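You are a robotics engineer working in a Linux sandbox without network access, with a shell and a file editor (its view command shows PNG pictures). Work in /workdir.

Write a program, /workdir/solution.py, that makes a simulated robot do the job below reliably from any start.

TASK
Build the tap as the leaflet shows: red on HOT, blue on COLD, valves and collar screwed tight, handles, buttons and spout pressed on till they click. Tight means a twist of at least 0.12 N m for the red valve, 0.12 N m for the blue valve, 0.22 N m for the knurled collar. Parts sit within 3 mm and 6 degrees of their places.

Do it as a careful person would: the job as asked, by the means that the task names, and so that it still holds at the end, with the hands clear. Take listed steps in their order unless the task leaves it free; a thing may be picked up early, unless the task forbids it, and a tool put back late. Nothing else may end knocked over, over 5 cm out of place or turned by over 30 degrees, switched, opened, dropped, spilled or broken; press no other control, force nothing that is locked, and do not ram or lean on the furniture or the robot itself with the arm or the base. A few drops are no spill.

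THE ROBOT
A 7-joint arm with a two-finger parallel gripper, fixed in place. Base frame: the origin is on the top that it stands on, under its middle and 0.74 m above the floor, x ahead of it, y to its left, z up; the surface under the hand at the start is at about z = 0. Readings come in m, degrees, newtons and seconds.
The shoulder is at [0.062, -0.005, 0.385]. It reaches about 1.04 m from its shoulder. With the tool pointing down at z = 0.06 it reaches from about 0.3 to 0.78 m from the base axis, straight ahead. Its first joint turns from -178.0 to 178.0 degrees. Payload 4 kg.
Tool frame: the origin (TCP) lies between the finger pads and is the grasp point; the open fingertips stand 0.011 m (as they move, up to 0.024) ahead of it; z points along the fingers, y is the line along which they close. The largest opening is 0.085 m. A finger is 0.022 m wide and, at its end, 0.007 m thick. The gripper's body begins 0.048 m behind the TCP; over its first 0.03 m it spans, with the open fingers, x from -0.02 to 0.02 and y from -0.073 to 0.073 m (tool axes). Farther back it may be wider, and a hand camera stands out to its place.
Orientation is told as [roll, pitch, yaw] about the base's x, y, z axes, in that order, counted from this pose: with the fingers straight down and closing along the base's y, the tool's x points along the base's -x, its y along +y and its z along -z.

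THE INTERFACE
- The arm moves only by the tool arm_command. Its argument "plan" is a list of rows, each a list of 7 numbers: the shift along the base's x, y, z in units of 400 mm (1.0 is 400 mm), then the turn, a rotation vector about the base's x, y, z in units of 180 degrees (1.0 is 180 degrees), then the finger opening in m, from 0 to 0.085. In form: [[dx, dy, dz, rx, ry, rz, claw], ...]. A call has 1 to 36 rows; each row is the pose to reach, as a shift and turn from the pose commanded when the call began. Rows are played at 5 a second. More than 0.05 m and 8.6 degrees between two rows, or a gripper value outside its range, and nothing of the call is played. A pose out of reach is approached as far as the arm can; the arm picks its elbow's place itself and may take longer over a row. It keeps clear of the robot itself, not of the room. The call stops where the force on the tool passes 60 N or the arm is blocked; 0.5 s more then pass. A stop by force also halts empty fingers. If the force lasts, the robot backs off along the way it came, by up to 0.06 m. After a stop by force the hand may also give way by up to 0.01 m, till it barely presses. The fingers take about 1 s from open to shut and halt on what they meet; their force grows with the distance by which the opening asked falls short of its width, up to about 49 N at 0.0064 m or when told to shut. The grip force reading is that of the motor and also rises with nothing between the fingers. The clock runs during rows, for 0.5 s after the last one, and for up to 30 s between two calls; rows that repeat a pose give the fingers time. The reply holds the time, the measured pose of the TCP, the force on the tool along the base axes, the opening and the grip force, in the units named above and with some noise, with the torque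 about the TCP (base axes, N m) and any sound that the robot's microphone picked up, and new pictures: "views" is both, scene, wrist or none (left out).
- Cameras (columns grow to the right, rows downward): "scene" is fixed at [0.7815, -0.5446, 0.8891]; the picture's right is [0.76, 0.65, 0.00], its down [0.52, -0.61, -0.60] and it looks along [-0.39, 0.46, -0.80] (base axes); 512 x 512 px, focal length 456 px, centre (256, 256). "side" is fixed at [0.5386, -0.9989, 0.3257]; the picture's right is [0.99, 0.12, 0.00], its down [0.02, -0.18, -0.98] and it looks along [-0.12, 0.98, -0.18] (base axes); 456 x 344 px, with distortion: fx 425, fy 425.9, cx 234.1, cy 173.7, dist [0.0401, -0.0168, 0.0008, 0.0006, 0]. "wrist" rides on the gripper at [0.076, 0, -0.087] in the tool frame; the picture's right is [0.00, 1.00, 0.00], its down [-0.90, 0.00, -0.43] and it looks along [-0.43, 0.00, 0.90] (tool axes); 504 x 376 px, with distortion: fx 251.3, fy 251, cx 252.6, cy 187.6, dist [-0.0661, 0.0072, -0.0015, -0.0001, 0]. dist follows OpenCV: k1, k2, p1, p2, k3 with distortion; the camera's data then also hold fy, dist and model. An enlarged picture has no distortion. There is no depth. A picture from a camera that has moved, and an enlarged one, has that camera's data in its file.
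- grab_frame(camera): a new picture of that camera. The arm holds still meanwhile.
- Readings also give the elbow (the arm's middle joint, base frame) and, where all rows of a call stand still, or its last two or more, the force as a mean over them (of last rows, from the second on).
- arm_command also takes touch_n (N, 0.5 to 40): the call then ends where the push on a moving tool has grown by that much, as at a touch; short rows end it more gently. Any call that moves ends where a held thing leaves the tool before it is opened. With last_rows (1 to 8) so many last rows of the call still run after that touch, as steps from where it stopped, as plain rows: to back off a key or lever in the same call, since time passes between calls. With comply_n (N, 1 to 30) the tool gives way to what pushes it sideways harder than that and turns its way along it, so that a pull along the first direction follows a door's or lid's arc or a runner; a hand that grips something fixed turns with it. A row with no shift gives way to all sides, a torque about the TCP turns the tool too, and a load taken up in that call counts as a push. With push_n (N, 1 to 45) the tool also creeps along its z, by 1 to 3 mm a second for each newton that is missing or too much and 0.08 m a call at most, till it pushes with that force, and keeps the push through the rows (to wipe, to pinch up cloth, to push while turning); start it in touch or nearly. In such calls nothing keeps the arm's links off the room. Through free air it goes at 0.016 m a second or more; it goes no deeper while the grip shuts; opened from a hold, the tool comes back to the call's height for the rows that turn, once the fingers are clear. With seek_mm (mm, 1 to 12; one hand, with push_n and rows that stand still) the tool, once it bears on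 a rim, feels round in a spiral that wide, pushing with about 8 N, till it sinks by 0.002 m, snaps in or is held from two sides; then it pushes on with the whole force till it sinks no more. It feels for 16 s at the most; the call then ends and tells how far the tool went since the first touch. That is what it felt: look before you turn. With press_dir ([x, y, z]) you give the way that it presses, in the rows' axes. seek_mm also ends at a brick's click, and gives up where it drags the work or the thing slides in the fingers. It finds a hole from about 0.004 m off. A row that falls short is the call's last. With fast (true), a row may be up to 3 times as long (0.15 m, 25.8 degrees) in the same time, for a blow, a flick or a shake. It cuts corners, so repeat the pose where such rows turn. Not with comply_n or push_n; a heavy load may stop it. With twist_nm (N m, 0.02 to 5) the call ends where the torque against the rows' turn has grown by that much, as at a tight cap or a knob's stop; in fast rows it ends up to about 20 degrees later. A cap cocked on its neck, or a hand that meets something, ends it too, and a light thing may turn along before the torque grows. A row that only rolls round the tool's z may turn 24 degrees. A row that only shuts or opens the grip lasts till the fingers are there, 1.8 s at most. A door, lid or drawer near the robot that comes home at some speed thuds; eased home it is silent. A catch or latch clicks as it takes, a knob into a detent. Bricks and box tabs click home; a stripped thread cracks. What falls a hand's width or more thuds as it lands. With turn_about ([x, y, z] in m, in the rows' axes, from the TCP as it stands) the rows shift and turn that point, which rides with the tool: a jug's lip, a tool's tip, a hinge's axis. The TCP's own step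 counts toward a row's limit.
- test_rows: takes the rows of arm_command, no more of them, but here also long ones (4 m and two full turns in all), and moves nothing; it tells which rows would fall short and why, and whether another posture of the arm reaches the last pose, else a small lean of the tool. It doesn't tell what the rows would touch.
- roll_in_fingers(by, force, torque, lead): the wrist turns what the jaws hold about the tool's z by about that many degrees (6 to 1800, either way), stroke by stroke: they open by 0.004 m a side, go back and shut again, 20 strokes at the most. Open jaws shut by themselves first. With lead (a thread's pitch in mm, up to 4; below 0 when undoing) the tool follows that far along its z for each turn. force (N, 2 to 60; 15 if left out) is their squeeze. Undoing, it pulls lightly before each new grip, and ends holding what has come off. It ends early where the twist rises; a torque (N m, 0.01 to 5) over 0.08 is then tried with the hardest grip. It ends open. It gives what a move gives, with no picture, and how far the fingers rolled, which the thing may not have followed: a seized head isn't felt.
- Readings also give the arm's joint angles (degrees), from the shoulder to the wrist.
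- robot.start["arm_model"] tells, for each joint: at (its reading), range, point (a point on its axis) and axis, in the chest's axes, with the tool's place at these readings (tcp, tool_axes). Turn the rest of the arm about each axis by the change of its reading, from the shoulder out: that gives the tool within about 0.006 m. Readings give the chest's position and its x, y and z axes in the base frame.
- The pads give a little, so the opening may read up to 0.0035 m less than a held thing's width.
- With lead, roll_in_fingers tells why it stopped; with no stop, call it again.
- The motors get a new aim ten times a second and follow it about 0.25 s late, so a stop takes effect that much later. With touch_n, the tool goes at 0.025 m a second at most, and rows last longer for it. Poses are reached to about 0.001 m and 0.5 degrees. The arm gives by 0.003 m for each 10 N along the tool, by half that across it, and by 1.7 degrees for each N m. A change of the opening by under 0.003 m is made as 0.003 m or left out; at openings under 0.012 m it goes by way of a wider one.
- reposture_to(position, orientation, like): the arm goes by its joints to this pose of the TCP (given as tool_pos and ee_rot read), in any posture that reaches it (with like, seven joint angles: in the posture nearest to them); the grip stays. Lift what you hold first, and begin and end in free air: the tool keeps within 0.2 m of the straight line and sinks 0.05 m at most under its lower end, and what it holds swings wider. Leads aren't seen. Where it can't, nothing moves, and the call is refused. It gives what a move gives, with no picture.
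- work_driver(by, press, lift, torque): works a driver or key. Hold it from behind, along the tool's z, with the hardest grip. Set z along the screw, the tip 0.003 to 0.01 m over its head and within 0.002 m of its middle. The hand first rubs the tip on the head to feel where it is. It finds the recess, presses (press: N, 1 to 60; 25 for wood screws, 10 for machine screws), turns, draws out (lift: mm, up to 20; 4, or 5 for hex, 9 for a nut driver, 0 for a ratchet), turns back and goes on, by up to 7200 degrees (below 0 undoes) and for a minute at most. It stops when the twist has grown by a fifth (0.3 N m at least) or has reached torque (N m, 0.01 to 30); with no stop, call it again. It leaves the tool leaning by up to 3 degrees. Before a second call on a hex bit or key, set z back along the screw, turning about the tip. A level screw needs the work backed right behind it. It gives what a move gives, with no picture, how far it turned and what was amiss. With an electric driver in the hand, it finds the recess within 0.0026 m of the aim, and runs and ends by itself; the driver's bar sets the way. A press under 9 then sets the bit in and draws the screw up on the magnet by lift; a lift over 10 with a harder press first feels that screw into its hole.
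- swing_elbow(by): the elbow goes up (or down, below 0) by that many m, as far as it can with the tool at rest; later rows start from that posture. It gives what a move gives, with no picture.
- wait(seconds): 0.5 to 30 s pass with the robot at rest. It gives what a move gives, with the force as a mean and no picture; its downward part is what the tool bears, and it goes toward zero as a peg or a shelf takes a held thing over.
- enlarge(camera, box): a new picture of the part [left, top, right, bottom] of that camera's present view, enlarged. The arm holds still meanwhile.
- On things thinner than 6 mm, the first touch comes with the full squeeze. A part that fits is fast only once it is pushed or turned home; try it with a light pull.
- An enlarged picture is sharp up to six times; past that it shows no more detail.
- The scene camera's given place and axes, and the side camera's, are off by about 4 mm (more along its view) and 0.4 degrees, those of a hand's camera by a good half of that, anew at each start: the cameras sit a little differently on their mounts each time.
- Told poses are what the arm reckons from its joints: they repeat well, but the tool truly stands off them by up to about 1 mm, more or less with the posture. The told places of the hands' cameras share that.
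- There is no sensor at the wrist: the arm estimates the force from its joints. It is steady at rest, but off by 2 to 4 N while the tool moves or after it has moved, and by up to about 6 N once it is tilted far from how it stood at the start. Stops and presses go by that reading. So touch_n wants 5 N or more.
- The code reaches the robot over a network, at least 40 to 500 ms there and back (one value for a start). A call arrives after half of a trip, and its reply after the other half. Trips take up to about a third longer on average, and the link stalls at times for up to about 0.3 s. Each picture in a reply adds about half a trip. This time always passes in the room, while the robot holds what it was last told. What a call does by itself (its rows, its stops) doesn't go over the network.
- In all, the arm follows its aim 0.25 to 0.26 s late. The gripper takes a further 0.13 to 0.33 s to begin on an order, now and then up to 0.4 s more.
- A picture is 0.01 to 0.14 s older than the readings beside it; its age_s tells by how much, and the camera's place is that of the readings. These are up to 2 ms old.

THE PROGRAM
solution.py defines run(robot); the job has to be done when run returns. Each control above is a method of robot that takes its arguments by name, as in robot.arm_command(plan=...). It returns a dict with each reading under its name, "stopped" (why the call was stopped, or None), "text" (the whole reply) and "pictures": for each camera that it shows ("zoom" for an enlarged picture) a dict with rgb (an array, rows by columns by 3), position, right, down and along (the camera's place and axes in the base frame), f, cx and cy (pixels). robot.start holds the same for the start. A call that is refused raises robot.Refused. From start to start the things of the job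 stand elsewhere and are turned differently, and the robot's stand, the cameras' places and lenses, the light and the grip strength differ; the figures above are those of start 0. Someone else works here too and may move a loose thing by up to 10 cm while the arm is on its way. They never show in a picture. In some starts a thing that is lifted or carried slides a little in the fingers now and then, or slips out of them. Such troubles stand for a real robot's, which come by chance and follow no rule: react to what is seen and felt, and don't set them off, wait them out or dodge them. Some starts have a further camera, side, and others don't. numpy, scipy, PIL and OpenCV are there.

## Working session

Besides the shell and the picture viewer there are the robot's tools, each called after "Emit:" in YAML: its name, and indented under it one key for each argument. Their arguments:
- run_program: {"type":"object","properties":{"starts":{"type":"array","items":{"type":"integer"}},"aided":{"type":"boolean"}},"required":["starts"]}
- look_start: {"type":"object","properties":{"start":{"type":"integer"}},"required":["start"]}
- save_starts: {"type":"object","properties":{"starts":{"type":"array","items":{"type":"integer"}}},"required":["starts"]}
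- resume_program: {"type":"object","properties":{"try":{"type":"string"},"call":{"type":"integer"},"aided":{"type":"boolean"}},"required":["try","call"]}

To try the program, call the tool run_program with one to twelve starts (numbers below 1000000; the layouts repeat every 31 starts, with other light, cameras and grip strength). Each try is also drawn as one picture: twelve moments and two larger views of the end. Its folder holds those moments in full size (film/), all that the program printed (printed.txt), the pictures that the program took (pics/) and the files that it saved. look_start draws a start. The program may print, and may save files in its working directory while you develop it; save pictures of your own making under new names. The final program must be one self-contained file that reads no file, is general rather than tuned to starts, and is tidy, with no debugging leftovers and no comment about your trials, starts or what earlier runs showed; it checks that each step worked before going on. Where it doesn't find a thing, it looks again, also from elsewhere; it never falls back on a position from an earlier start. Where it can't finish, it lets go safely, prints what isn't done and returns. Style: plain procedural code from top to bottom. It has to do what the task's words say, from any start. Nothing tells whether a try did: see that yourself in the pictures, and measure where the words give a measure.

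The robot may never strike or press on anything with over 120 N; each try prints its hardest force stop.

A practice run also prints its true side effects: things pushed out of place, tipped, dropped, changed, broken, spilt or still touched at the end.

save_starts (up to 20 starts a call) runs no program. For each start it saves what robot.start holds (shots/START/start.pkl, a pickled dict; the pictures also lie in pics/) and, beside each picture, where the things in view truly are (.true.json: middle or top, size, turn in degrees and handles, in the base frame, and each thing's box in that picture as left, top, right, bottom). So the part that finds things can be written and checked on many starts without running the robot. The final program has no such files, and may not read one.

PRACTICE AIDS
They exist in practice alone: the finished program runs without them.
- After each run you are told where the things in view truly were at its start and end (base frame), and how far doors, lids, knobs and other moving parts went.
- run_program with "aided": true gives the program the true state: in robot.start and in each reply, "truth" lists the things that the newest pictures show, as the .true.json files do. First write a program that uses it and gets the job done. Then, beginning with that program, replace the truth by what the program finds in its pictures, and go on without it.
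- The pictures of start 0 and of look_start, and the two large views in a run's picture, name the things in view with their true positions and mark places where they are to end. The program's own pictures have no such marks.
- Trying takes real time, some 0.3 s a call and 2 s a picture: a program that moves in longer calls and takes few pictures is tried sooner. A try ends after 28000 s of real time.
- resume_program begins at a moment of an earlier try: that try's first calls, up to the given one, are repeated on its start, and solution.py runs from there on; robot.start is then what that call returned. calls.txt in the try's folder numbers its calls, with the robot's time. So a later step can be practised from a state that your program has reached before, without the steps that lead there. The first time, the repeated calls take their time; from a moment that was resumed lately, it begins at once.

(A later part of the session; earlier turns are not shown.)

Emit:
run_program:
  starts: [203,204,205,206,207,208,209,210,211,212,213,214]

```text
start 203: the program ran to its end; ended at 970 s after 383 calls; force stops 0; side effects: none; picture: runs/066_start203/film.png
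truly, at the start (base frame, m): valve shroud middle [0.572, 0.279, 0.01], turned 75.0 degrees; valve shroud middle [0.456, 0.295, 0.01], turned -176.0 degrees; white spout liner middle [0.696, 0.022, 0.016], turned -32.0 degrees; red valve middle [0.426, 0.138, 0.012], turned 62.0 degrees; red cross handle middle [0.788, 0.267, 0.011], turned -26.0 degrees; red index button middle [0.344, 0.34, 0.008], turned -74.0 degrees; blue valve middle [0.364, -0.002, 0.012], turned 94.0 degrees; blue cross handle middle [0.613, 0.093, 0.011], turned -35.0 degrees; blue index button middle [0.832, 0.078, 0.008], turned -138.0 degrees; knurled collar middle [0.727, 0.1, 0.012], turned -173.0 degrees; swan neck spout middle [0.25, 0.207, 0.081], turned 0.0 degrees
truly, at the end (base frame, m): valve shroud middle [0.59, 0.21, 0.08], turned 68.0 degrees; valve shroud middle [0.41, 0.21, 0.08], turned 168.0 degrees; white spout liner middle [0.5, 0.21, 0.076], turned -29.0 degrees; red valve middle [0.41, 0.21, 0.078], turned -180.0 degrees; red cross handle middle [0.41, 0.21, 0.104], turned 0.0 degrees; red index button middle [0.41, 0.21, 0.118], turned 2.0 degrees; blue valve middle [0.59, 0.21, 0.078], turned 151.0 degrees; blue cross handle middle [0.59, 0.21, 0.104], turned 0.0 degrees; blue index button middle [0.59, 0.21, 0.118], turned 3.0 degrees; knurled collar middle [0.5, 0.21, 0.083], turned 168.0 degrees; swan neck spout middle [0.5, 0.16, 0.131], turned 0.0 degrees; leaflet middle [0.506, 0.478, 0.133], turned 0.0 degrees
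The tap is built.

start 204: the program ran to its end; ended at 1612 s after 557 calls; force stops 0; side effects: none; picture: runs/066_start204/film.png
truly, at the start (base frame, m): valve shroud middle [0.503, 0.459, 0.01], turned 86.0 degrees; valve shroud middle [0.372, 0.402, 0.01], turned 20.0 degrees; white spout liner middle [0.498, 0.162, 0.016], turned -142.0 degrees; red valve middle [0.247, 0.392, 0.012], turned 148.0 degrees; red cross handle middle [0.721, 0.062, 0.011], turned -43.0 degrees; red index button middle [0.479, 0.11, 0.008], turned 149.0 degrees; blue valve middle [0.398, 0.209, 0.012], turned -107.0 degrees; blue cross handle middle [0.653, 0.247, 0.011], turned -71.0 degrees; blue index button middle [0.776, 0.201, 0.008], turned -167.0 degrees; knurled collar middle [0.57, 0.149, 0.012], turned 49.0 degrees; swan neck spout middle [0.15, 0.307, 0.081], turned 0.0 degrees
truly, at the end (base frame, m): valve shroud middle [0.311, 0.311, 0.08], turned 122.0 degrees; valve shroud middle [0.491, 0.31, 0.08], turned -17.0 degrees; white spout liner middle [0.4, 0.31, 0.076], turned -137.0 degrees; red valve middle [0.31, 0.31, 0.078], turned -43.0 degrees; red cross handle middle [0.31, 0.31, 0.104], turned 0.0 degrees; red index button middle [0.31, 0.31, 0.118], turned -178.0 degrees; blue valve middle [0.49, 0.31, 0.078], turned 180.0 degrees; blue cross handle middle [0.49, 0.31, 0.104], turned 0.0 degrees; blue index button middle [0.49, 0.31, 0.118], turned 0.0 degrees; knurled collar middle [0.4, 0.31, 0.083], turned 53.0 degrees; swan neck spout middle [0.4, 0.26, 0.131], turned 0.0 degrees; leaflet middle [0.362, 0.618, 0.133], turned 0.0 degrees
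red valve on HOT: the held thing left the tool; the commanded pose is now the measured one
red valve on HOT: it slipped out of the fingers
red valve on HOT: the held thing left the tool; the commanded pose is now the measured one
red valve on HOT: it slipped out of the fingers
blue valve on COLD: it is not home
blue valve on COLD: it is not where it was
blue valve on COLD: stopped in row 3: the held thing left the tool; the commanded pose is now the measured one
blue valve on COLD: it slipped out of the fingers
blue valve on COLD: stopped in row 3: the held thing left the tool; the commanded pose is now the measured one
blue valve on COLD: it slipped out of the fingers
blue valve on COLD: stopped in row 1: the held thing left the tool; the commanded pose is now the measured one
blue valve on COLD: it slipped out of the fingers
blue handle on COLD: stopped in row 1: the held thing left the tool; the commanded pose is now the measured one
blue handle on COLD: it slipped out of the fingers
blue handle on COLD: stopped in row 3: the held thing left the tool; the commanded pose is now the measured one
blue handle on COLD: it slipped out of the fingers
The tap is built.

start 205: the program ran to its end; ended at 1372 s after 574 calls; force stops 0; side effects: none; picture: runs/066_start205/film.png
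truly, at the start (base frame, m): valve shroud middle [0.63, -0.246, 0.01], turned 153.0 degrees; valve shroud middle [0.279, -0.219, 0.01], turned 14.0 degrees; white spout liner middle [0.428, 0.1, 0.016], turned 81.0 degrees; red valve middle [0.516, -0.174, 0.012], turned 59.0 degrees; red cross handle middle [0.747, -0.172, 0.011], turned -30.0 degrees; red index button middle [0.617, -0.072, 0.008], turned 101.0 degrees; blue valve middle [0.438, -0.127, 0.012], turned 24.0 degrees; blue cross handle middle [0.725, -0.286, 0.011], turned 48.0 degrees; blue index button middle [0.715, -0.383, 0.008], turned 134.0 degrees; knurled collar middle [0.464, -0.272, 0.012], turned -31.0 degrees; swan neck spout middle [0.323, 0.111, 0.081], turned -45.0 degrees; leaflet middle [0.599, 0.166, 0.133], turned -44.0 degrees
truly, at the end (base frame, m): valve shroud middle [0.438, -0.001, 0.08], turned -137.0 degrees; valve shroud middle [0.566, -0.128, 0.08], turned 4.0 degrees; white spout liner middle [0.502, -0.064, 0.076], turned 12.0 degrees; red valve middle [0.438, 0.0, 0.078], turned 150.0 degrees; red cross handle middle [0.438, 0.0, 0.104], turned 45.0 degrees; red index button middle [0.438, 0.0, 0.118], turned 136.0 degrees; blue valve middle [0.566, -0.127, 0.078], turned 31.0 degrees; blue cross handle middle [0.566, -0.127, 0.104], turned 45.0 degrees; blue index button middle [0.566, -0.127, 0.118], turned -43.0 degrees; knurled collar middle [0.502, -0.064, 0.083], turned 20.0 degrees; swan neck spout middle [0.467, -0.099, 0.131], turned -45.0 degrees; leaflet middle [0.599, 0.166, 0.133], turned -44.0 degrees
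red handle on HOT: the held thing left the tool; the commanded pose is now the measured one
red handle on HOT: it slipped out of the fingers
liner: the held thing left the tool; the commanded pose is now the measured one
liner: it slipped out of the fingers
collar: stopped in row 3: the held thing left the tool; the commanded pose is now the measured one
collar: it slipped out of the fingers
spout: stopped in row 3: the held thing left the tool; the commanded pose is now the measured one
spout: it slipped out of the fingers
The tap is built.

start 206: the program ran to its end; ended at 898 s after 392 calls; force stops 0; side effects: none; picture: runs/066_start206/film.png
truly, at the start (base frame, m): valve shroud middle [0.415, 0.111, 0.01], turned -62.0 degrees; valve shroud middle [0.574, 0.045, 0.01], turned -162.0 degrees; white spout liner middle [0.724, 0.239, 0.016], turned -34.0 degrees; red valve middle [0.49, -0.032, 0.012], turned -82.0 degrees; red cross handle middle [0.867, 0.149, 0.011], turned -6.0 degrees; red index button middle [0.466, 0.241, 0.008], turned 113.0 degrees; blue valve middle [0.492, -0.209, 0.012], turned -83.0 degrees; blue cross handle middle [0.639, 0.349, 0.011], turned -112.0 degrees; blue index button middle [0.782, 0.249, 0.008], turned 44.0 degrees; knurled collar middle [0.643, 0.098, 0.012], turned 91.0 degrees; swan neck spout middle [0.313, -0.101, 0.081], turned 45.0 degrees
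truly, at the end (base frame, m): valve shroud middle [0.552, 0.141, 0.08], turned -81.0 degrees; valve shroud middle [0.425, 0.014, 0.08], turned 174.0 degrees; white spout liner middle [0.488, 0.078, 0.076], turned -21.0 degrees; red valve middle [0.424, 0.014, 0.078], turned 16.0 degrees; red cross handle middle [0.424, 0.014, 0.104], turned 45.0 degrees; red index button middle [0.424, 0.014, 0.118], turned 47.0 degrees; blue valve middle [0.552, 0.141, 0.078], turned 75.0 degrees; blue cross handle middle [0.552, 0.141, 0.104], turned -135.0 degrees; blue index button middle [0.552, 0.141, 0.118], turned 45.0 degrees; knurled collar middle [0.488, 0.078, 0.083], turned 67.0 degrees; swan neck spout middle [0.524, 0.043, 0.131], turned 46.0 degrees; leaflet middle [0.28, 0.304, 0.133], turned 41.0 degrees
The tap is built.

start 207: the program ran to its end; ended at 1365 s after 608 calls; force stops 0; side effects: none; picture: runs/066_start207/film.png
truly, at the start (base frame, m): valve shroud middle [0.754, 0.221, 0.01], turned -68.0 degrees; valve shroud middle [0.606, 0.101, 0.01], turned 144.0 degrees; white spout liner middle [0.683, 0.171, 0.016], turned 165.0 degrees; red valve middle [0.5, 0.259, 0.012], turned 130.0 degrees; red cross handle middle [0.676, 0.059, 0.011], turned 127.0 degrees; red index button middle [0.636, -0.033, 0.008], turned 24.0 degrees; blue valve middle [0.318, 0.046, 0.012], turned -63.0 degrees; blue cross handle middle [0.713, 0.536, 0.011], turned 104.0 degrees; blue index button middle [0.67, 0.291, 0.008], turned -26.0 degrees; knurled collar middle [0.539, -0.081, 0.012], turned 78.0 degrees; swan neck spout middle [0.313, -0.03, 0.081], turned 45.0 degrees; leaflet middle [0.286, 0.373, 0.133], turned 42.0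 degrees
truly, at the end (base frame, m): valve shroud middle [0.425, 0.085, 0.08], turned -27.0 degrees; valve shroud middle [0.552, 0.212, 0.08], turned 162.0 degrees; white spout liner middle [0.488, 0.149, 0.076], turned 126.0 degrees; red valve middle [0.424, 0.085, 0.078], turned -180.0 degrees; red cross handle middle [0.424, 0.085, 0.104], turned 135.0 degrees; red index button middle [0.424, 0.085, 0.118], turned -135.0 degrees; blue valve middle [0.551, 0.212, 0.078], turned 45.0 degrees; blue cross handle middle [0.551, 0.212, 0.104], turned 45.0 degrees; blue index button middle [0.551, 0.212, 0.118], turned 43.0 degrees; knurled collar middle [0.488, 0.149, 0.083], turned 101.0 degrees; swan neck spout middle [0.523, 0.113, 0.131], turned 45.0 degrees; leaflet middle [0.286, 0.373, 0.133], turned 42.0 degrees
red valve on HOT: it is not where it was
blue valve on COLD: the held thing left the tool; the commanded pose is now the measured one
blue valve on COLD: it slipped out of the fingers
shroud on HOT: stopped in row 3: the held thing left the tool; the commanded pose is now the measured one
shroud on HOT: it slipped out of the fingers
blue handle on COLD: the held thing left the tool; the commanded pose is now the measured one
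blue handle on COLD: it slipped out of the fingers
red button on HOT: it is not where it was
The tap is built.

start 208: the program ran to its end; ended at 1045 s after 462 calls; force stops 0; side effects: none; picture: runs/066_start208/film.png
truly, at the start (base frame, m): valve shroud middle [0.25, 0.458, 0.01], turned 47.0 degrees; valve shroud middle [0.376, 0.292, 0.01], turned 61.0 degrees; white spout liner middle [0.536, 0.118, 0.016], turned 40.0 degrees; red valve middle [0.769, 0.37, 0.012], turned -12.0 degrees; red cross handle middle [0.33, 0.106, 0.011], turned 48.0 degrees; red index button middle [0.468, 0.278, 0.008], turned 82.0 degrees; blue valve middle [0.789, 0.1, 0.012], turned 10.0 degrees; blue cross handle middle [0.119, 0.25, 0.011], turned -42.0 degrees; blue index button middle [0.301, 0.193, 0.008], turned -114.0 degrees; knurled collar middle [0.237, 0.257, 0.012], turned -50.0 degrees; swan neck spout middle [0.75, 0.194, 0.081], turned -180.0 degrees; leaflet middle [0.454, -0.122, 0.133], turned -167.0 degrees
truly, at the end (base frame, m): valve shroud middle [0.591, 0.19, 0.08], turned 37.0 degrees; valve shroud middle [0.41, 0.191, 0.08], turned 48.0 degrees; white spout liner middle [0.5, 0.19, 0.075], turned 51.0 degrees; red valve middle [0.59, 0.19, 0.078], turned 180.0 degrees; red cross handle middle [0.59, 0.19, 0.104], turned 90.0 degrees; red index button middle [0.59, 0.19, 0.118], turned 3.0 degrees; blue valve middle [0.41, 0.19, 0.078], turned 76.0 degrees; blue cross handle middle [0.41, 0.19, 0.104], turned -90.0 degrees; blue index button middle [0.41, 0.19, 0.118], turned -180.0 degrees; knurled collar middle [0.5, 0.19, 0.083], turned -72.0 degrees; swan neck spout middle [0.5, 0.24, 0.131], turned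 -180.0 degrees; leaflet middle [0.454, -0.122, 0.133], turned -167.0 degrees
red valve on HOT: the held thing left the tool; the commanded pose is now the measured one
red valve on HOT: it slipped out of the fingers
blue valve on COLD: stopped in row 3: the held thing left the tool; the commanded pose is now the measured one
blue valve on COLD: it slipped out of the fingers
The tap is built.

start 209: the program ran to its end; ended at 1269 s after 505 calls; force stops 0; side effects: none; picture: runs/066_start209/film.png
truly, at the start (base frame, m): valve shroud middle [0.495, -0.198, 0.01], turned -35.0 degrees; valve shroud middle [0.466, -0.131, 0.01], turned 134.0 degrees; white spout liner middle [0.699, -0.261, 0.016], turned 96.0 degrees; red valve middle [0.222, 0.013, 0.013], turned -74.0 degrees; red cross handle middle [0.588, -0.308, 0.011], turned 70.0 degrees; red index button middle [0.327, -0.212, 0.008], turned -118.0 degrees; blue valve middle [0.483, 0.084, 0.012], turned -138.0 degrees; blue cross handle middle [0.874, -0.219, 0.011], turned -139.0 degrees; blue index button middle [0.693, -0.347, 0.008], turned 107.0 degrees; knurled collar middle [0.762, -0.431, 0.012], turned 11.0 degrees; swan neck spout middle [0.323, 0.111, 0.081], turned -45.0 degrees; leaflet middle [0.609, 0.149, 0.133], turned -47.0 degrees
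truly, at the end (base frame, m): valve shroud middle [0.439, 0.0, 0.08], turned -23.0 degrees; valve shroud middle [0.565, -0.128, 0.08], turned 131.0 degrees; white spout liner middle [0.502, -0.064, 0.076], turned 150.0 degrees; red valve middle [0.438, 0.0, 0.078], turned 0.0 degrees; red cross handle middle [0.438, 0.0, 0.104], turned 135.0 degrees; red index button middle [0.438, 0.0, 0.118], turned -45.0 degrees; blue valve middle [0.566, -0.127, 0.078], turned -180.0 degrees; blue cross handle middle [0.566, -0.127, 0.104], turned 135.0 degrees; blue index button middle [0.566, -0.127, 0.118], turned -45.0 degrees; knurled collar middle [0.502, -0.064, 0.083], turned 93.0 degrees; swan neck spout middle [0.467, -0.099, 0.131], turned -45.0 degrees; leaflet middle [0.609, 0.149, 0.133], turned -47.0 degrees
The tap is built.

start 210: the program ran to its end; ended at 979 s after 411 calls; force stops 0; side effects: none; picture: runs/066_start210/film.png
truly, at the start (base frame, m): valve shroud middle [0.357, 0.077, 0.01], turned -64.0 degrees; valve shroud middle [0.176, 0.429, 0.01], turned -24.0 degrees; white spout liner middle [0.393, 0.567, 0.016], turned -47.0 degrees; red valve middle [0.116, 0.56, 0.012], turned 17.0 degrees; red cross handle middle [0.422, 0.447, 0.011], turned -131.0 degrees; red index button middle [0.124, 0.675, 0.008], turned -52.0 degrees; blue valve middle [0.237, 0.558, 0.012], turned 144.0 degrees; blue cross handle middle [0.321, 0.247, 0.011], turned -96.0 degrees; blue index button middle [0.237, 0.361, 0.008], turned -155.0 degrees; knurled collar middle [0.038, 0.47, 0.012], turned -87.0 degrees; swan neck spout middle [0.307, 0.75, 0.081], turned -90.0 degrees; leaflet middle [0.609, 0.415, 0.133], turned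 -99.0 degrees
truly, at the end (base frame, m): valve shroud middle [0.311, 0.409, 0.08], turned -60.0 degrees; valve shroud middle [0.311, 0.589, 0.08], turned -78.0 degrees; white spout liner middle [0.31, 0.5, 0.076], turned -57.0 degrees; red valve middle [0.31, 0.59, 0.078], turned 118.0 degrees; red cross handle middle [0.31, 0.59, 0.104], turned -90.0 degrees; red index button middle [0.311, 0.59, 0.12], turned -92.0 degrees; blue valve middle [0.31, 0.41, 0.078], turned 76.0 degrees; blue cross handle middle [0.31, 0.41, 0.104], turned -90.0 degrees; blue index button middle [0.31, 0.41, 0.118], turned -87.0 degrees; knurled collar middle [0.31, 0.5, 0.083], turned -98.0 degrees; swan neck spout middle [0.26, 0.501, 0.131], turned -91.0 degrees; leaflet middle [0.609, 0.415, 0.133], turned -99.0 degrees
blue valve on COLD: stopped in row 3: the held thing left the tool; the commanded pose is now the measured one
blue valve on COLD: it slipped out of the fingers
The tap is built.

start 211: the program ran to its end; ended at 1048 s after 447 calls; force stops 0; side effects: none; picture: runs/066_start211/film.png
truly, at the start (base frame, m): valve shroud middle [0.7, 0.342, 0.01], turned -176.0 degrees; valve shroud middle [0.669, 0.053, 0.01], turned -53.0 degrees; white spout liner middle [0.801, 0.27, 0.016], turned 108.0 degrees; red valve middle [0.497, -0.012, 0.012], turned -70.0 degrees; red cross handle middle [0.492, 0.231, 0.011], turned -142.0 degrees; red index button middle [0.679, 0.459, 0.008], turned -66.0 degrees; blue valve middle [0.535, -0.124, 0.012], turned 28.0 degrees; blue cross handle middle [0.8, 0.439, 0.011], turned 33.0 degrees; blue index button middle [0.681, 0.245, 0.008], turned -61.0 degrees; knurled collar middle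 [0.721, 0.101, 0.012], turned -167.0 degrees; swan neck spout middle [0.349, -0.066, 0.081], turned 45.0 degrees; leaflet middle [0.382, 0.357, 0.133], turned 39.0 degrees
truly, at the end (base frame, m): valve shroud middle [0.588, 0.177, 0.08], turned 152.0 degrees; valve shroud middle [0.46, 0.049, 0.08], turned -34.0 degrees; white spout liner middle [0.524, 0.113, 0.075], turned 137.0 degrees; red valve middle [0.46, 0.049, 0.078], turned -69.0 degrees; red cross handle middle [0.46, 0.049, 0.104], turned -135.0 degrees; red index button middle [0.46, 0.049, 0.118], turned -137.0 degrees; blue valve middle [0.587, 0.177, 0.078], turned 1.0 degrees; blue cross handle middle [0.587, 0.177, 0.104], turned -45.0 degrees; blue index button middle [0.587, 0.177, 0.118], turned 44.0 degrees; knurled collar middle [0.523, 0.113, 0.083], turned 147.0 degrees; swan neck spout middle [0.559, 0.078, 0.131], turned 45.0 degrees; leaflet middle [0.382, 0.357, 0.133], turned 39.0 degrees
red valve on HOT: stopped in row 3: the held thing left the tool; the commanded pose is now the measured one
red valve on HOT: it slipped out of the fingers
red valve on HOT: the held thing left the tool; the commanded pose is now the measured one
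red valve on HOT: it slipped out of the fingers
red handle on HOT: stopped in row 3: the held thing left the tool; the commanded pose is now the measured one
red handle on HOT: stopped in row 1: the held thing left the tool; the commanded pose is now the measured one
red handle on HOT: it slipped out of the fingers
The tap is built.

start 212: the program ran to its end; ended at 954 s after 396 calls; force stops 0; side effects: none; picture: runs/066_start212/film.png
truly, at the start (base frame, m): valve shroud middle [0.456, -0.155, 0.01], turned -56.0 degrees; valve shroud middle [0.405, -0.098, 0.01], turned 102.0 degrees; white spout liner middle [0.449, 0.095, 0.016], turned 7.0 degrees; red valve middle [0.37, -0.208, 0.012], turned 94.0 degrees; red cross handle middle [0.694, -0.439, 0.011], turned -171.0 degrees; red index button middle [0.691, -0.261, 0.008], turned 35.0 degrees; blue valve middle [0.59, -0.052, 0.012], turned 18.0 degrees; blue cross handle middle [0.698, -0.064, 0.011], turned 39.0 degrees; blue index button middle [0.693, -0.323, 0.008], turned -99.0 degrees; knurled collar middle [0.547, -0.211, 0.012], turned 12.0 degrees; swan neck spout middle [0.323, 0.111, 0.081], turned -45.0 degrees
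truly, at the end (base frame, m): valve shroud middle [0.438, -0.001, 0.08], turned -57.0 degrees; valve shroud middle [0.566, -0.128, 0.08], turned 165.0 degrees; white spout liner middle [0.503, -0.064, 0.076], turned 7.0 degrees; red valve middle [0.438, 0.0, 0.078], turned 151.0 degrees; red cross handle middle [0.438, 0.0, 0.104], turned 135.0 degrees; red index button middle [0.438, 0.0, 0.118], turned 134.0 degrees; blue valve middle [0.566, -0.127, 0.078], turned 1.0 degrees; blue cross handle middle [0.566, -0.127, 0.104], turned 45.0 degrees; blue index button middle [0.566, -0.127, 0.118], turned -44.0 degrees; knurled collar middle [0.502, -0.064, 0.083], turned 43.0 degrees; swan neck spout middle [0.467, -0.099, 0.131], turned -45.0 degrees; leaflet middle [0.754, 0.101, 0.133], turned -43.0 degrees
The tap is built.

start 213: the program ran to its end; ended at 1335 s after 659 calls; force stops 0; side effects: none; picture: runs/066_start213/film.png
truly, at the start (base frame, m): valve shroud middle [0.774, -0.101, 0.01], turned -138.0 degrees; valve shroud middle [0.751, -0.214, 0.01], turned 157.0 degrees; white spout liner middle [0.417, 0.191, 0.016], turned 69.0 degrees; red valve middle [0.325, -0.054, 0.012], turned -96.0 degrees; red cross handle middle [0.502, -0.171, 0.011], turned 91.0 degrees; red index button middle [0.17, -0.053, 0.008], turned 60.0 degrees; blue valve middle [0.458, 0.116, 0.012], turned 137.0 degrees; blue cross handle middle [0.592, -0.264, 0.011], turned -22.0 degrees; blue index button middle [0.526, -0.362, 0.008], turned 132.0 degrees; knurled collar middle [0.318, -0.295, 0.012], turned -6.0 degrees; swan neck spout middle [0.252, 0.182, 0.081], turned -45.0 degrees; leaflet middle [0.6, 0.213, 0.133],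 turned -44.0 degrees
truly, at the end (base frame, m): valve shroud middle [0.774, -0.101, 0.01], turned -138.0 degrees; valve shroud middle [0.751, -0.214, 0.01], turned 157.0 degrees; white spout liner middle [0.417, 0.191, 0.016], turned 69.0 degrees; red valve middle [0.499, 0.146, 0.013], turned -108.0 degrees; red cross handle middle [0.5, -0.168, 0.011], turned 80.0 degrees; red index button middle [0.17, -0.053, 0.008], turned 60.0 degrees; blue valve middle [0.453, 0.129, 0.012], turned 160.0 degrees; blue cross handle middle [0.592, -0.264, 0.011], turned -22.0 degrees; blue index button middle [0.526, -0.362, 0.008], turned 132.0 degrees; knurled collar middle [0.318, -0.295, 0.012], turned -6.0 degrees; swan neck spout middle [0.255, 0.178, 0.081], turned -43.0 degrees; leaflet middle [0.6, 0.213, 0.133], turned -44.0 degrees
the tap does not look as it should
red valve on HOT: it was not found
red valve on HOT: it was not found
red valve on HOT: it was not found
red valve on HOT: it was not found
red valve on HOT: it was not found
red valve on HOT: it was not found
red valve on HOT: it sits differently in the fingers
red valve on HOT: it sits differently in the fingers
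red valve on HOT: there is no room to put it down
red valve on HOT: there is no room to put it down
red valve on HOT: there is no room to put it down
red valve on HOT: there is no room to put it down
red valve on HOT: there is no room to put it down
red valve on HOT: there is no room to put it down
red valve on HOT: there is no room to put it down
red valve on HOT: there is no room to put it down
red valve on HOT: there is no room to put it down
Not done: red valve on HOT, blue valve on COLD, shroud on HOT, shroud on COLD, red handle on HOT, blue handle on COLD, red button on HOT, blue button on COLD, liner, collar, spout

start 214: the program ran to its end; ended at 1510 s after 606 calls; force stops 0; side effects: none; picture: runs/066_start214/film.png
truly, at the start (base frame, m): valve shroud middle [0.862, 0.22, 0.01], turned 104.0 degrees; valve shroud middle [0.791, 0.041, 0.01], turned -101.0 degrees; white spout liner middle [0.547, -0.05, 0.016], turned 121.0 degrees; red valve middle [0.482, 0.243, 0.012], turned 104.0 degrees; red cross handle middle [0.761, 0.255, 0.011], turned 24.0 degrees; red index button middle [0.348, 0.068, 0.008], turned -124.0 degrees; blue valve middle [0.244, -0.142, 0.012], turned 140.0 degrees; blue cross handle middle [0.568, 0.073, 0.011], turned -147.0 degrees; blue index button middle [0.511, 0.302, 0.008], turned 58.0 degrees; knurled collar middle [0.645, 0.362, 0.012], turned -165.0 degrees; swan neck spout middle [0.313, -0.03, 0.081], turned 45.0 degrees
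truly, at the end (base frame, m): valve shroud middle [0.552, 0.212, 0.08], turned 71.0 degrees; valve shroud middle [0.425, 0.085, 0.08], turned -163.0 degrees; white spout liner middle [0.488, 0.149, 0.075], turned 139.0 degrees; red cross handle middle [0.424, 0.085, 0.104], turned -45.0 degrees; red index button middle [0.424, 0.085, 0.118], turned -136.0 degrees; blue valve middle [0.551, 0.212, 0.078], turned -134.0 degrees; blue cross handle middle [0.551, 0.212, 0.104], turned -135.0 degrees; blue index button middle [0.551, 0.212, 0.118], turned 48.0 degrees; knurled collar middle [0.488, 0.149, 0.083], turned 117.0 degrees; swan neck spout middle [0.523, 0.113, 0.131], turned 44.0 degrees; leaflet middle [0.397, 0.424, 0.133], turned 57.0 degrees
red valve on HOT: stopped in row 3: the held thing left the tool; the commanded pose is now the measured one
red valve on HOT: it slipped out of the fingers
The tap is built.
```

View /workdir/runs/066_start213/film.png

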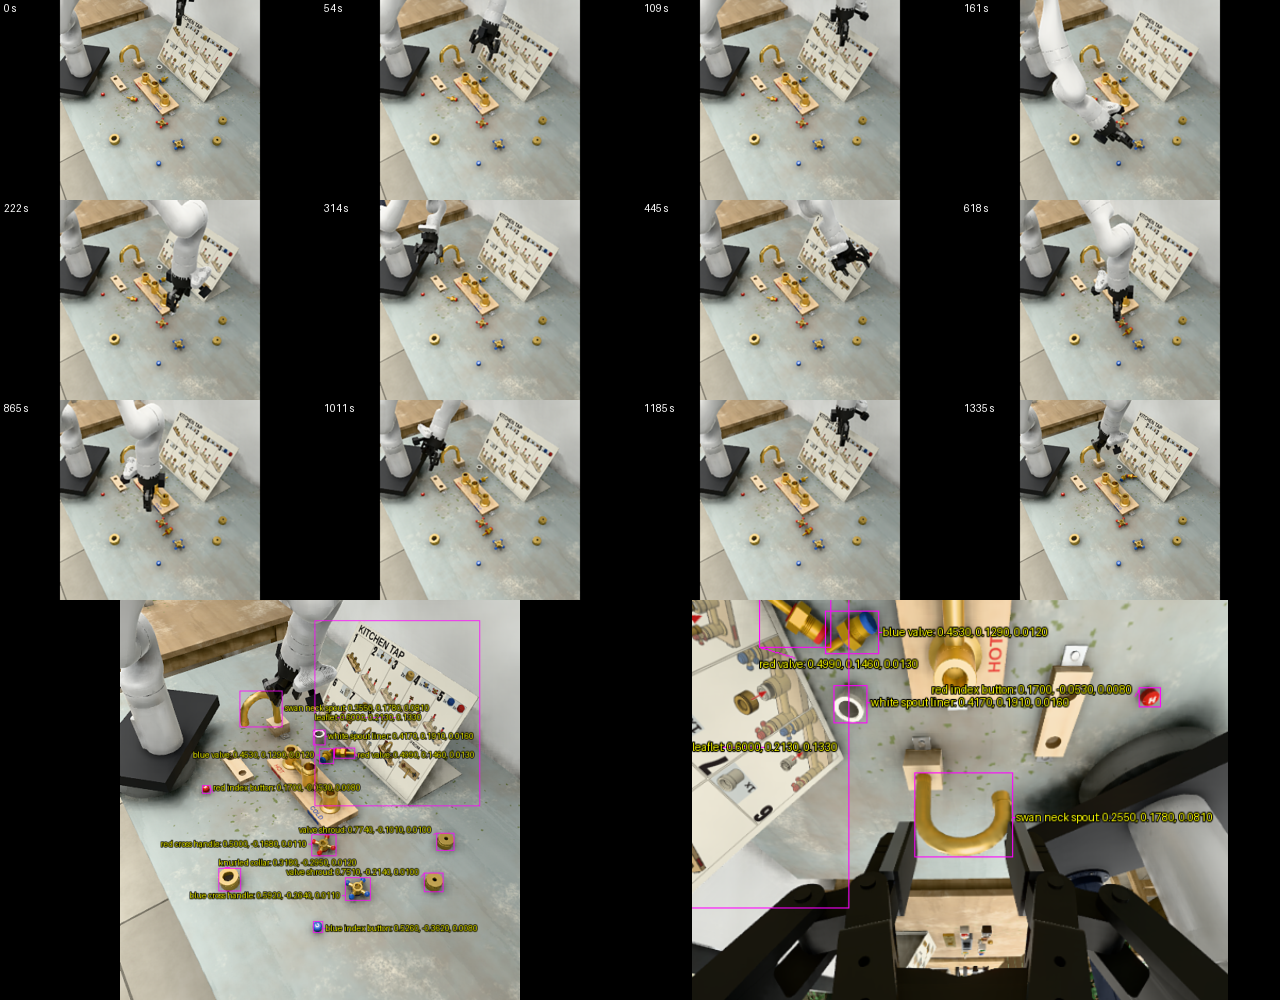

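```bash
cd /workdir && cat src/e_look.py; head -40 runs/066_start213/calls.txt | awk '{printf "%s:%s:%s  ", $1,$2,$4} END{print ""}'; ls runs/066_start213/pics | grep png | head -30 | tr '\n' ' '
```

```text
# ---------------------------------------------------------------- finding

LIKE_ENOUGH = 0.45


def new_camera(name, picture):
    pose = camera_pose(picture)
    return SimpleNamespace(
        mount=inverse(now.tool) @ pose if name == 'wrist' else pose, fix=np.eye(4), grey=common_colour(picture['rgb']),
        lens=np.array([[picture['f'], 0, picture['cx']], [0, picture['f'], picture['cy']], [0, 0, 1]]),
        distortion=np.array(picture.get('dist', np.zeros(5))), size=np.array(picture['rgb'].shape[1::-1], float))


def look(name, point=None, window=0.0):
    """A new view through a camera: all of it, or a window of that height round a point."""
    camera = now.cameras[name]
    middle = half = camera.size / 2
    if point is not None:
        pose = (now.tool if name == 'wrist' else np.eye(4)) @ camera.mount @ camera.fix
        local = np.maximum(carry(inverse(pose), point), (-1, -1, 0.02))
        half = half * np.clip(window * camera.lens[0, 0] * norm(local) / local[2] ** 2 / camera.size[1], 1 / 6, 1)
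        middle = cv2.projectPoints(local, np.zeros(3), np.zeros(3), camera.lens, camera.distortion)[0].ravel()
        middle = np.clip(middle, half, camera.size - half)
    box = np.clip([middle - half, middle + half], 0, camera.size).ravel()
    picture = now.robot.enlarge(camera=name, box=box.tolist())['pictures']['zoom']
    boxes = arm_boxes(now.joints, now.width)[:9 if name == 'wrist' else None] / MM
    arm = placed(joined(*[block(*box.T, PLAIN) for box in boxes]), now.tool)
    view = new_view(picture, camera_pose(picture) @ camera.fix, camera.grey, arm)
    view.camera = name
    hide(view, arm, 2)
    return view


def other_meshes(*left_out):
    meshes = [placed(thing.rough, thing.pose) for thing in known_things(*left_out)]
    if now.held and all(now.held is not thing for thing in left_out):
        meshes.append(placed(now.held.rough, now.tool @ now.hold))
    return meshes


def on_table(points):
    if now.tap.pose is None:
        return norm(points) < 1.1
    return (abs(carry(inverse(now.tap.pose), points)[:, :2]) < (0.65, 0.42)).all(1)


def likeness(views, thing, pose, play, start, axes=np.eye(4)):
    """Fit a thing near that pose. Returns how like the pictures it is, from 0 to 1, and the fitted pose."""
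    others = other_meshes(thing)
    pose, edges = fit(views, thing.mesh, pose, play, start, axes, others)
    return min(edges, colour_match(views[0], placed(thing.mesh, pose), others) + 0.15), pose


def examine(views, thing, poses, reach):
    """The best fit for a thing that rests within reach of one of these poses, and its likeness."""
    pose = best_match(views, thing, poses, thing.step / 2, reach)[1]
    poses = [turn_about(centre_of(thing, pose), Z, yaw) @ pose for yaw in (0, -3, 3, -6, 6)]
    pose = best_match(views, thing, poses, thing.step / 3, 2 * thing.step)[1]
    tip = {'valve': 5, 'spout': 2, 'tap': 0.1, 'leaflet': 0.1}.get(thing.kind, 1.5)
    slide = [12 * MM] * 3 if thing.kind == 'tap' else [4 * MM, 4 * MM, 1.5 * MM]
    return likeness(views, thing, pose, [*slide, tip, tip, 4], thing.step)


def moved_to(place, rests):
    return [shift(*place[:2], 0) @ rest for rest in rests]


def close_looks(view, thing, rests):
    """Close views of the likeliest places for a thing in a wide view, each with the poses to try there."""
    if thing.kind == 'leaflet':
        places = carry(now.tap.pose, [(x, y, 0) for x in (-0.2, 0, 0.2) for y in (0.2, 0.4)])
    else:
        places = blobs(view, thing.paint, centre_of(thing, rests[0])[2], thing.step, 0.8 * thing.reach, on_table)
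    matches = best_first(best_match([view], thing, moved_to(place, rests), thing.step, thing.reach)
                         for place in places[:40])
    tried = [centre_of(other) for other in known_things() if other.size < 0.1]
    for score, pose in matches[:6]:
        centre = centre_of(thing, pose)
        if score > 0.2 and all(norm(centre - place) > 0.012 for place in tried):
            tried.append(centre)
            yield look(view.camera, centre, thing.size + 0.025), moved_to(centre, rests) if thing.size < 0.1 else [pose]


def without_known(view, spared=()):
    for mesh in other_meshes():
        hide(view, mesh, 1, spared)
    return view


def find_in(camera, wanted):
    """Look for things in a camera's whole view, and make sure of each in a close view."""
    view = without_known(look(camera))
    for thing in wanted:
        facing = turn(Z, heading(now.tap.pose[:, 0]) if thing.kind == 'leaflet' else 0)
        for close, poses in close_looks(view, thing, [facing @ rest for rest in thing.rests]):
            score, pose = examine([close], thing, poses, 4 * thing.step)
            if score > LIKE_ENOUGH:
                thing.pose = pose
                hide(view, placed(thing.rough, pose), 1)
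                break


def view_from_above(point, distance, earlier=()):
    """Take the wrist camera to where it has a free view down on a point, and another one than it had earlier.

    Returns whether it got there.
    """
    mount, points, poses, costs = now.cameras['wrist'].mount, obstacles(), [], []
    for side, tilt in itertools.product(range(-180, 180, 30), (0, 15, 30, 45, 60)):
        tool = hand_pose(point, heading(point - SHOULDER) + side, tilt) @ shift(-carry(mount, distance * Z))
        seen = carry(inverse(tool @ mount), points)
        blocked = ((norm(seen[:, :2]) < 0.02) & (seen[:, 2] < distance - 0.03)).any()
        alike = any(angle_between((tool @ mount)[:3, 2], point - view.pose[:3, 3]) < 32 for view in earlier)
        poses.append(tool)
        costs.append(abs(side) / 90 + 4 * blocked + 8 * alike)
    try:
        go_to_any(poses, costs)
    except Mishap as mishap:
        print(f'looking: {mishap}')
        return False
    return True


def lookouts(hint=None):
    """Move the arm over more and more of the table, and name the cameras to look through meanwhile."""
    yield 'scene'
    places = [(carry(now.tap.pose, (x, y, 0)), 0.42) for y in (0.12, -0.2) for x in (0, -0.33, 0.33)]
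    if hint is not None:
        places = sorted(places + [(hint * (1, 1, 0), 0.34)], key=lambda place: norm(place[0] - hint))
    for index, (place, distance) in enumerate(places):
        if view_from_above(place, distance):
            yield from ('wrist', 'scene') if index % 2 == 0 else ('wrist',)


def find(wanted):
    for camera in lookouts():
        find_in(camera, [thing for thing in wanted if thing.pose is None])
        if all(thing.pose is not None for thing in wanted):
            break


def on_column(part, point):
    """Whether a point is at or over the top of the column that a part goes on."""
    x, y, z = carry(inverse(now.tap.pose), point)
    return math.hypot(x - part.x, y) < 0.04 and z > 0.06


def inside_tap(part, pose):
    """Whether a pose would have a part within the tap's board, or lower on a column than it can get."""
    x, y, z = carry(inverse(now.tap.pose), centre_of(part, pose))
    lowest = part.home + middle_of(part.mesh)[2] - 5 * MM if abs(x - part.x) < 0.02 else 0.07
    in_column = math.hypot(wrapped(x, 0.09), y) < 0.02 and z < lowest and part.kind != 'spout'
    return abs(x) < 0.14 and abs(y) < 0.05 and (z < 0.022 or in_column)


def refined(views, part, pose):
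    """Likeness and pose of a part that is roughly in that pose in some views."""
    for degrees in (9, 6, 4):
        poses = [turn_about(centre_of(part, pose), axis, degrees) @ pose for axis in (0 * X, X, -X, Y, -Y, Z, -Z)]
        pose = search(views, part.rough, poses, part.step / 2, grid(part.step / 2, part.step, part.step))[0][1]
    return likeness(views, part, pose, [3 * MM] * 3 + [6] * 3, part.step)


def distinct(part, poses):
    """The first few of some poses that are clearly turned differently."""
    axes, chosen = (0, 2) if part.kind == 'spout' else (2,), []
    for pose in poses:
        if all(max(angle_between(pose[:3, axis], other[:3, axis]) for axis in axes) > 33 for other in chosen):
            chosen.append(pose)
    return chosen[:5]


def pin_down(part, point):
    """Measure from two sides a part that lies near a point in any way at all, if it is there."""
    part.pose, part.last_seen, views, reach = None, point, [], 0.015 + part.size / 4
    spread_fingers(0.085)
    poses = [shift(point) @ attitude for attitude in attitudes(part)]
    for rise in (0, reach):
        if not view_from_above(point, 0.2 + part.size, views):
            return
        view = look('wrist', point, part.size + 0.07)
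        views.append(view if on_column(part, point) else without_known(view, (WOOD, PLAIN)))
        matches = search(views, part.rough, poses, 0.6 * part.step, grid(part.step, reach, rise))
        poses = [pose for _, pose in matches if not inside_tap(part, pose)][:100]
    rests = moved_to(point, part.rests + part.tumbles)
    rests = [pose for _, pose in search(views, part.rough, rests, part.step / 2, grid(part.step / 2, reach))]
    fits = ([examine(views, part, [pose], part.step) for pose in distinct(part, rests)]
            + [refined(views, part, pose) for pose in distinct(part, poses)])
    for score, pose in best_first(fits):
        if score > LIKE_ENOUGH and carry(pose, part.points)[:, 2].min() > -5 * MM and not inside_tap(part, pose):
            part.pose = pose
            break


def sightings(camera, part):
    """The two likeliest places for a part in a camera's view, however it may lie."""
    matches = []
    for close, poses in close_looks(without_known(look(camera), (WOOD, PLAIN)), part, part.rests + part.tumbles):
        matches.append(best_match([without_known(close, (WOOD, PLAIN))], part, poses, part.step / 2, 4 * part.step))
    return [centre_of(part, pose) for score, pose in best_first(matches)[:2] if score > 0.25]


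def find_again(part):
    """Look for a part that was dropped or moved; first on its column, if that is where it was last."""
    hint, tried = part.last_seen, []
    if hint is not None and on_column(part, hint):
        pin_down(part, carry(now.tap.pose @ shift(part.x, 0, part.landing), middle_of(part.mesh)))
    for camera in lookouts(hint) if part.pose is None else ():
        for point in sightings(camera, part):
            if part.pose is None and all(norm(point - other) > 0.015 for other in tried):
                tried.append(point)
                pin_down(part, point)
        if part.pose is not None:
            break
    if part.pose is None:
        part.last_seen = hint
        raise Mishap('it was not found')


def high_lookouts():
    """Name the cameras to look through, and take the arm high out of the scene camera's way meanwhile."""
    yield 'scene'
    move(lifted(now.tool, max(0.4 - now.tool[2, 3], 0)))
    for side, roll in ((0, -150), (20, -150), (-20, 150)):
        swing(np.array([side, -5, 0, 95, 0, 90, roll]))
        yield from ('scene', 'wrist')


def find_tap():
    """Find the tap and tell its HOT side by the labels.

    The tap stands on the table, so the height at which the scene camera shows it is an error of that camera's.
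    """
    tap, labels, scene = now.tap, labels_mesh(), now.cameras['scene']
    for camera in high_lookouts():
        find_in(camera, [tap])
        if tap.pose is not None:
            view = look(camera, centre_of(tap), 0.3)
            ways = [tap.pose, tap.pose @ turn(Z, 180)]
            inks = [ink_share(view, placed(labels, pose)) for pose in ways]
            if max(inks) > 2 * min(inks) + 0.03:
                if camera == 'scene':
                    scene.fix = inverse(scene.mount) @ lifted(scene.mount, -tap.pose[2, 3])
                tap.pose = shift(*tap.pose[:2, 3], 0) @ turn(Z, heading(ways[np.argmax(inks)][:, 0]))
                return
            tap.pose = None
    raise Mishap('the tap was not found')


def correct_camera(views, play, sway, start):
    """Fit the tap and the camera's mount together."""
    told = views[0].pose
    body = body_mesh(32) if views[0].camera == 'wrist' else now.tap.mesh
    now.tap.pose, edges = fit(views, body, now.tap.pose, play, start, others=other_meshes(now.tap), sway=sway)
    camera = now.cameras[views[0].camera]
    camera.fix = camera.fix @ inverse(told) @ views[0].pose
    return edges


def measure_tap():
    """Look at the tap from all round, to learn its place and how the cameras truly sit."""
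    tap, views = now.tap, []
    set_fingers(0.085)
    outwards = heading(tap.pose[:3, 3] - SHOULDER)
    for side, tilt in ((-120, 0), (0, 0), (120, 0), (60, -30)):
        options = list(itertools.product((0, -20, 20, -40, 40), (0.16, 0.2, 0.25)))
        go_to_any([hand_pose(carry(tap.pose, (0, 0, 0.06)), outwards + side + more, tilt) @ shift(0, 0, 0.06 - height)
                   for more, height in options], [abs(more) / 10 + 30 * height for more, height in options])
        if not views:
            tap.pose = best_match([look('wrist')], tap, [tap.pose], 1.5 * MM, 0.035)[1]
        views += [look('wrist', carry(tap.pose, (x, 0, 0.05)), 0.085) for x in (-0.09, 0, 0.09)]
    if correct_camera(views, [5 * MM, 5 * MM, 0, 0, 0, 1], [3 * MM] * 3 + [0.4] * 3, 3 * MM) < 0.3:
        raise Mishap('the tap does not look as it should')
    views = [look('scene', carry(tap.pose, (x, 0, 0.03)), 0.18) for x in (-0.07, 0.07)]
    correct_camera(views, [0] * 6, [6 * MM] * 3 + [0.4] * 3, 10 * MM)


def get_to_know_the_table():
    find_tap()
    find([now.leaflet])
    measure_tap()
    if now.leaflet.pose is not None:
        score, pose = examine([look('scene')], now.leaflet, [now.leaflet.pose], 0.03)
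        if score > LIKE_ENOUGH:
            now.leaflet.pose = pose
    order = ['spout', 'rack', 'handle', 'collar', 'shroud', 'valve', 'button', 'liner']
    wanted = sorted([thing for thing in now.things if thing.kind in order], key=lambda thing: order.index(thing.kind))
    find(wanted)
    if wanted[0].pose is not None:
        now.holder.pose = shift(*wanted[0].pose[:2, 3], 0) @ turn(Z, heading(wanted[0].pose[:, 0]))
1:0.6:enlarge  2:3.7:enlarge  3:4.3:enlarge  4:4.9:enlarge  5:6.0:enlarge  6:20.3:reposture_to  7:21.3:arm_command  8:21.6:enlarge  9:22.3:enlarge  10:22.7:enlarge  11:23.1:enlarge  12:30.4:reposture_to  13:31.4:arm_command  14:31.7:enlarge  15:32.2:enlarge  16:32.6:enlarge  17:39.9:reposture_to  18:40.9:arm_command  19:41.2:enlarge  20:41.7:enlarge  21:42.1:enlarge  22:48.2:reposture_to  23:49.2:arm_command  24:49.5:enlarge  25:49.9:enlarge  26:50.4:enlarge  27:52.7:arm_command  28:53.0:enlarge  29:54.0:enlarge  30:54.6:enlarge  31:55.1:enlarge  32:55.8:enlarge  33:59.7:reposture_to  34:60.7:arm_command  35:61.0:enlarge  36:67.2:reposture_to  37:68.2:arm_command  38:68.5:enlarge  39:81.3:reposture_to  40:82.3:arm_command  
000_scene.png 000_side.png 000_wrist.png 001_zoom.png 002_zoom.png 003_zoom.png 004_zoom.png 005_zoom.png 010_zoom.png 011_zoom.png 012_zoom.png 013_zoom.png 017_zoom.png 018_zoom.png 019_zoom.png 023_zoom.png 024_zoom.png 025_zoom.png 029_zoom.png 030_zoom.png 031_zoom.png 033_zoom.png 034_zoom.png 036_zoom.png 037_zoom.png 038_zoom.png 042_zoom.png 046_zoom.png 050_zoom.png 054_zoom.png 
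```

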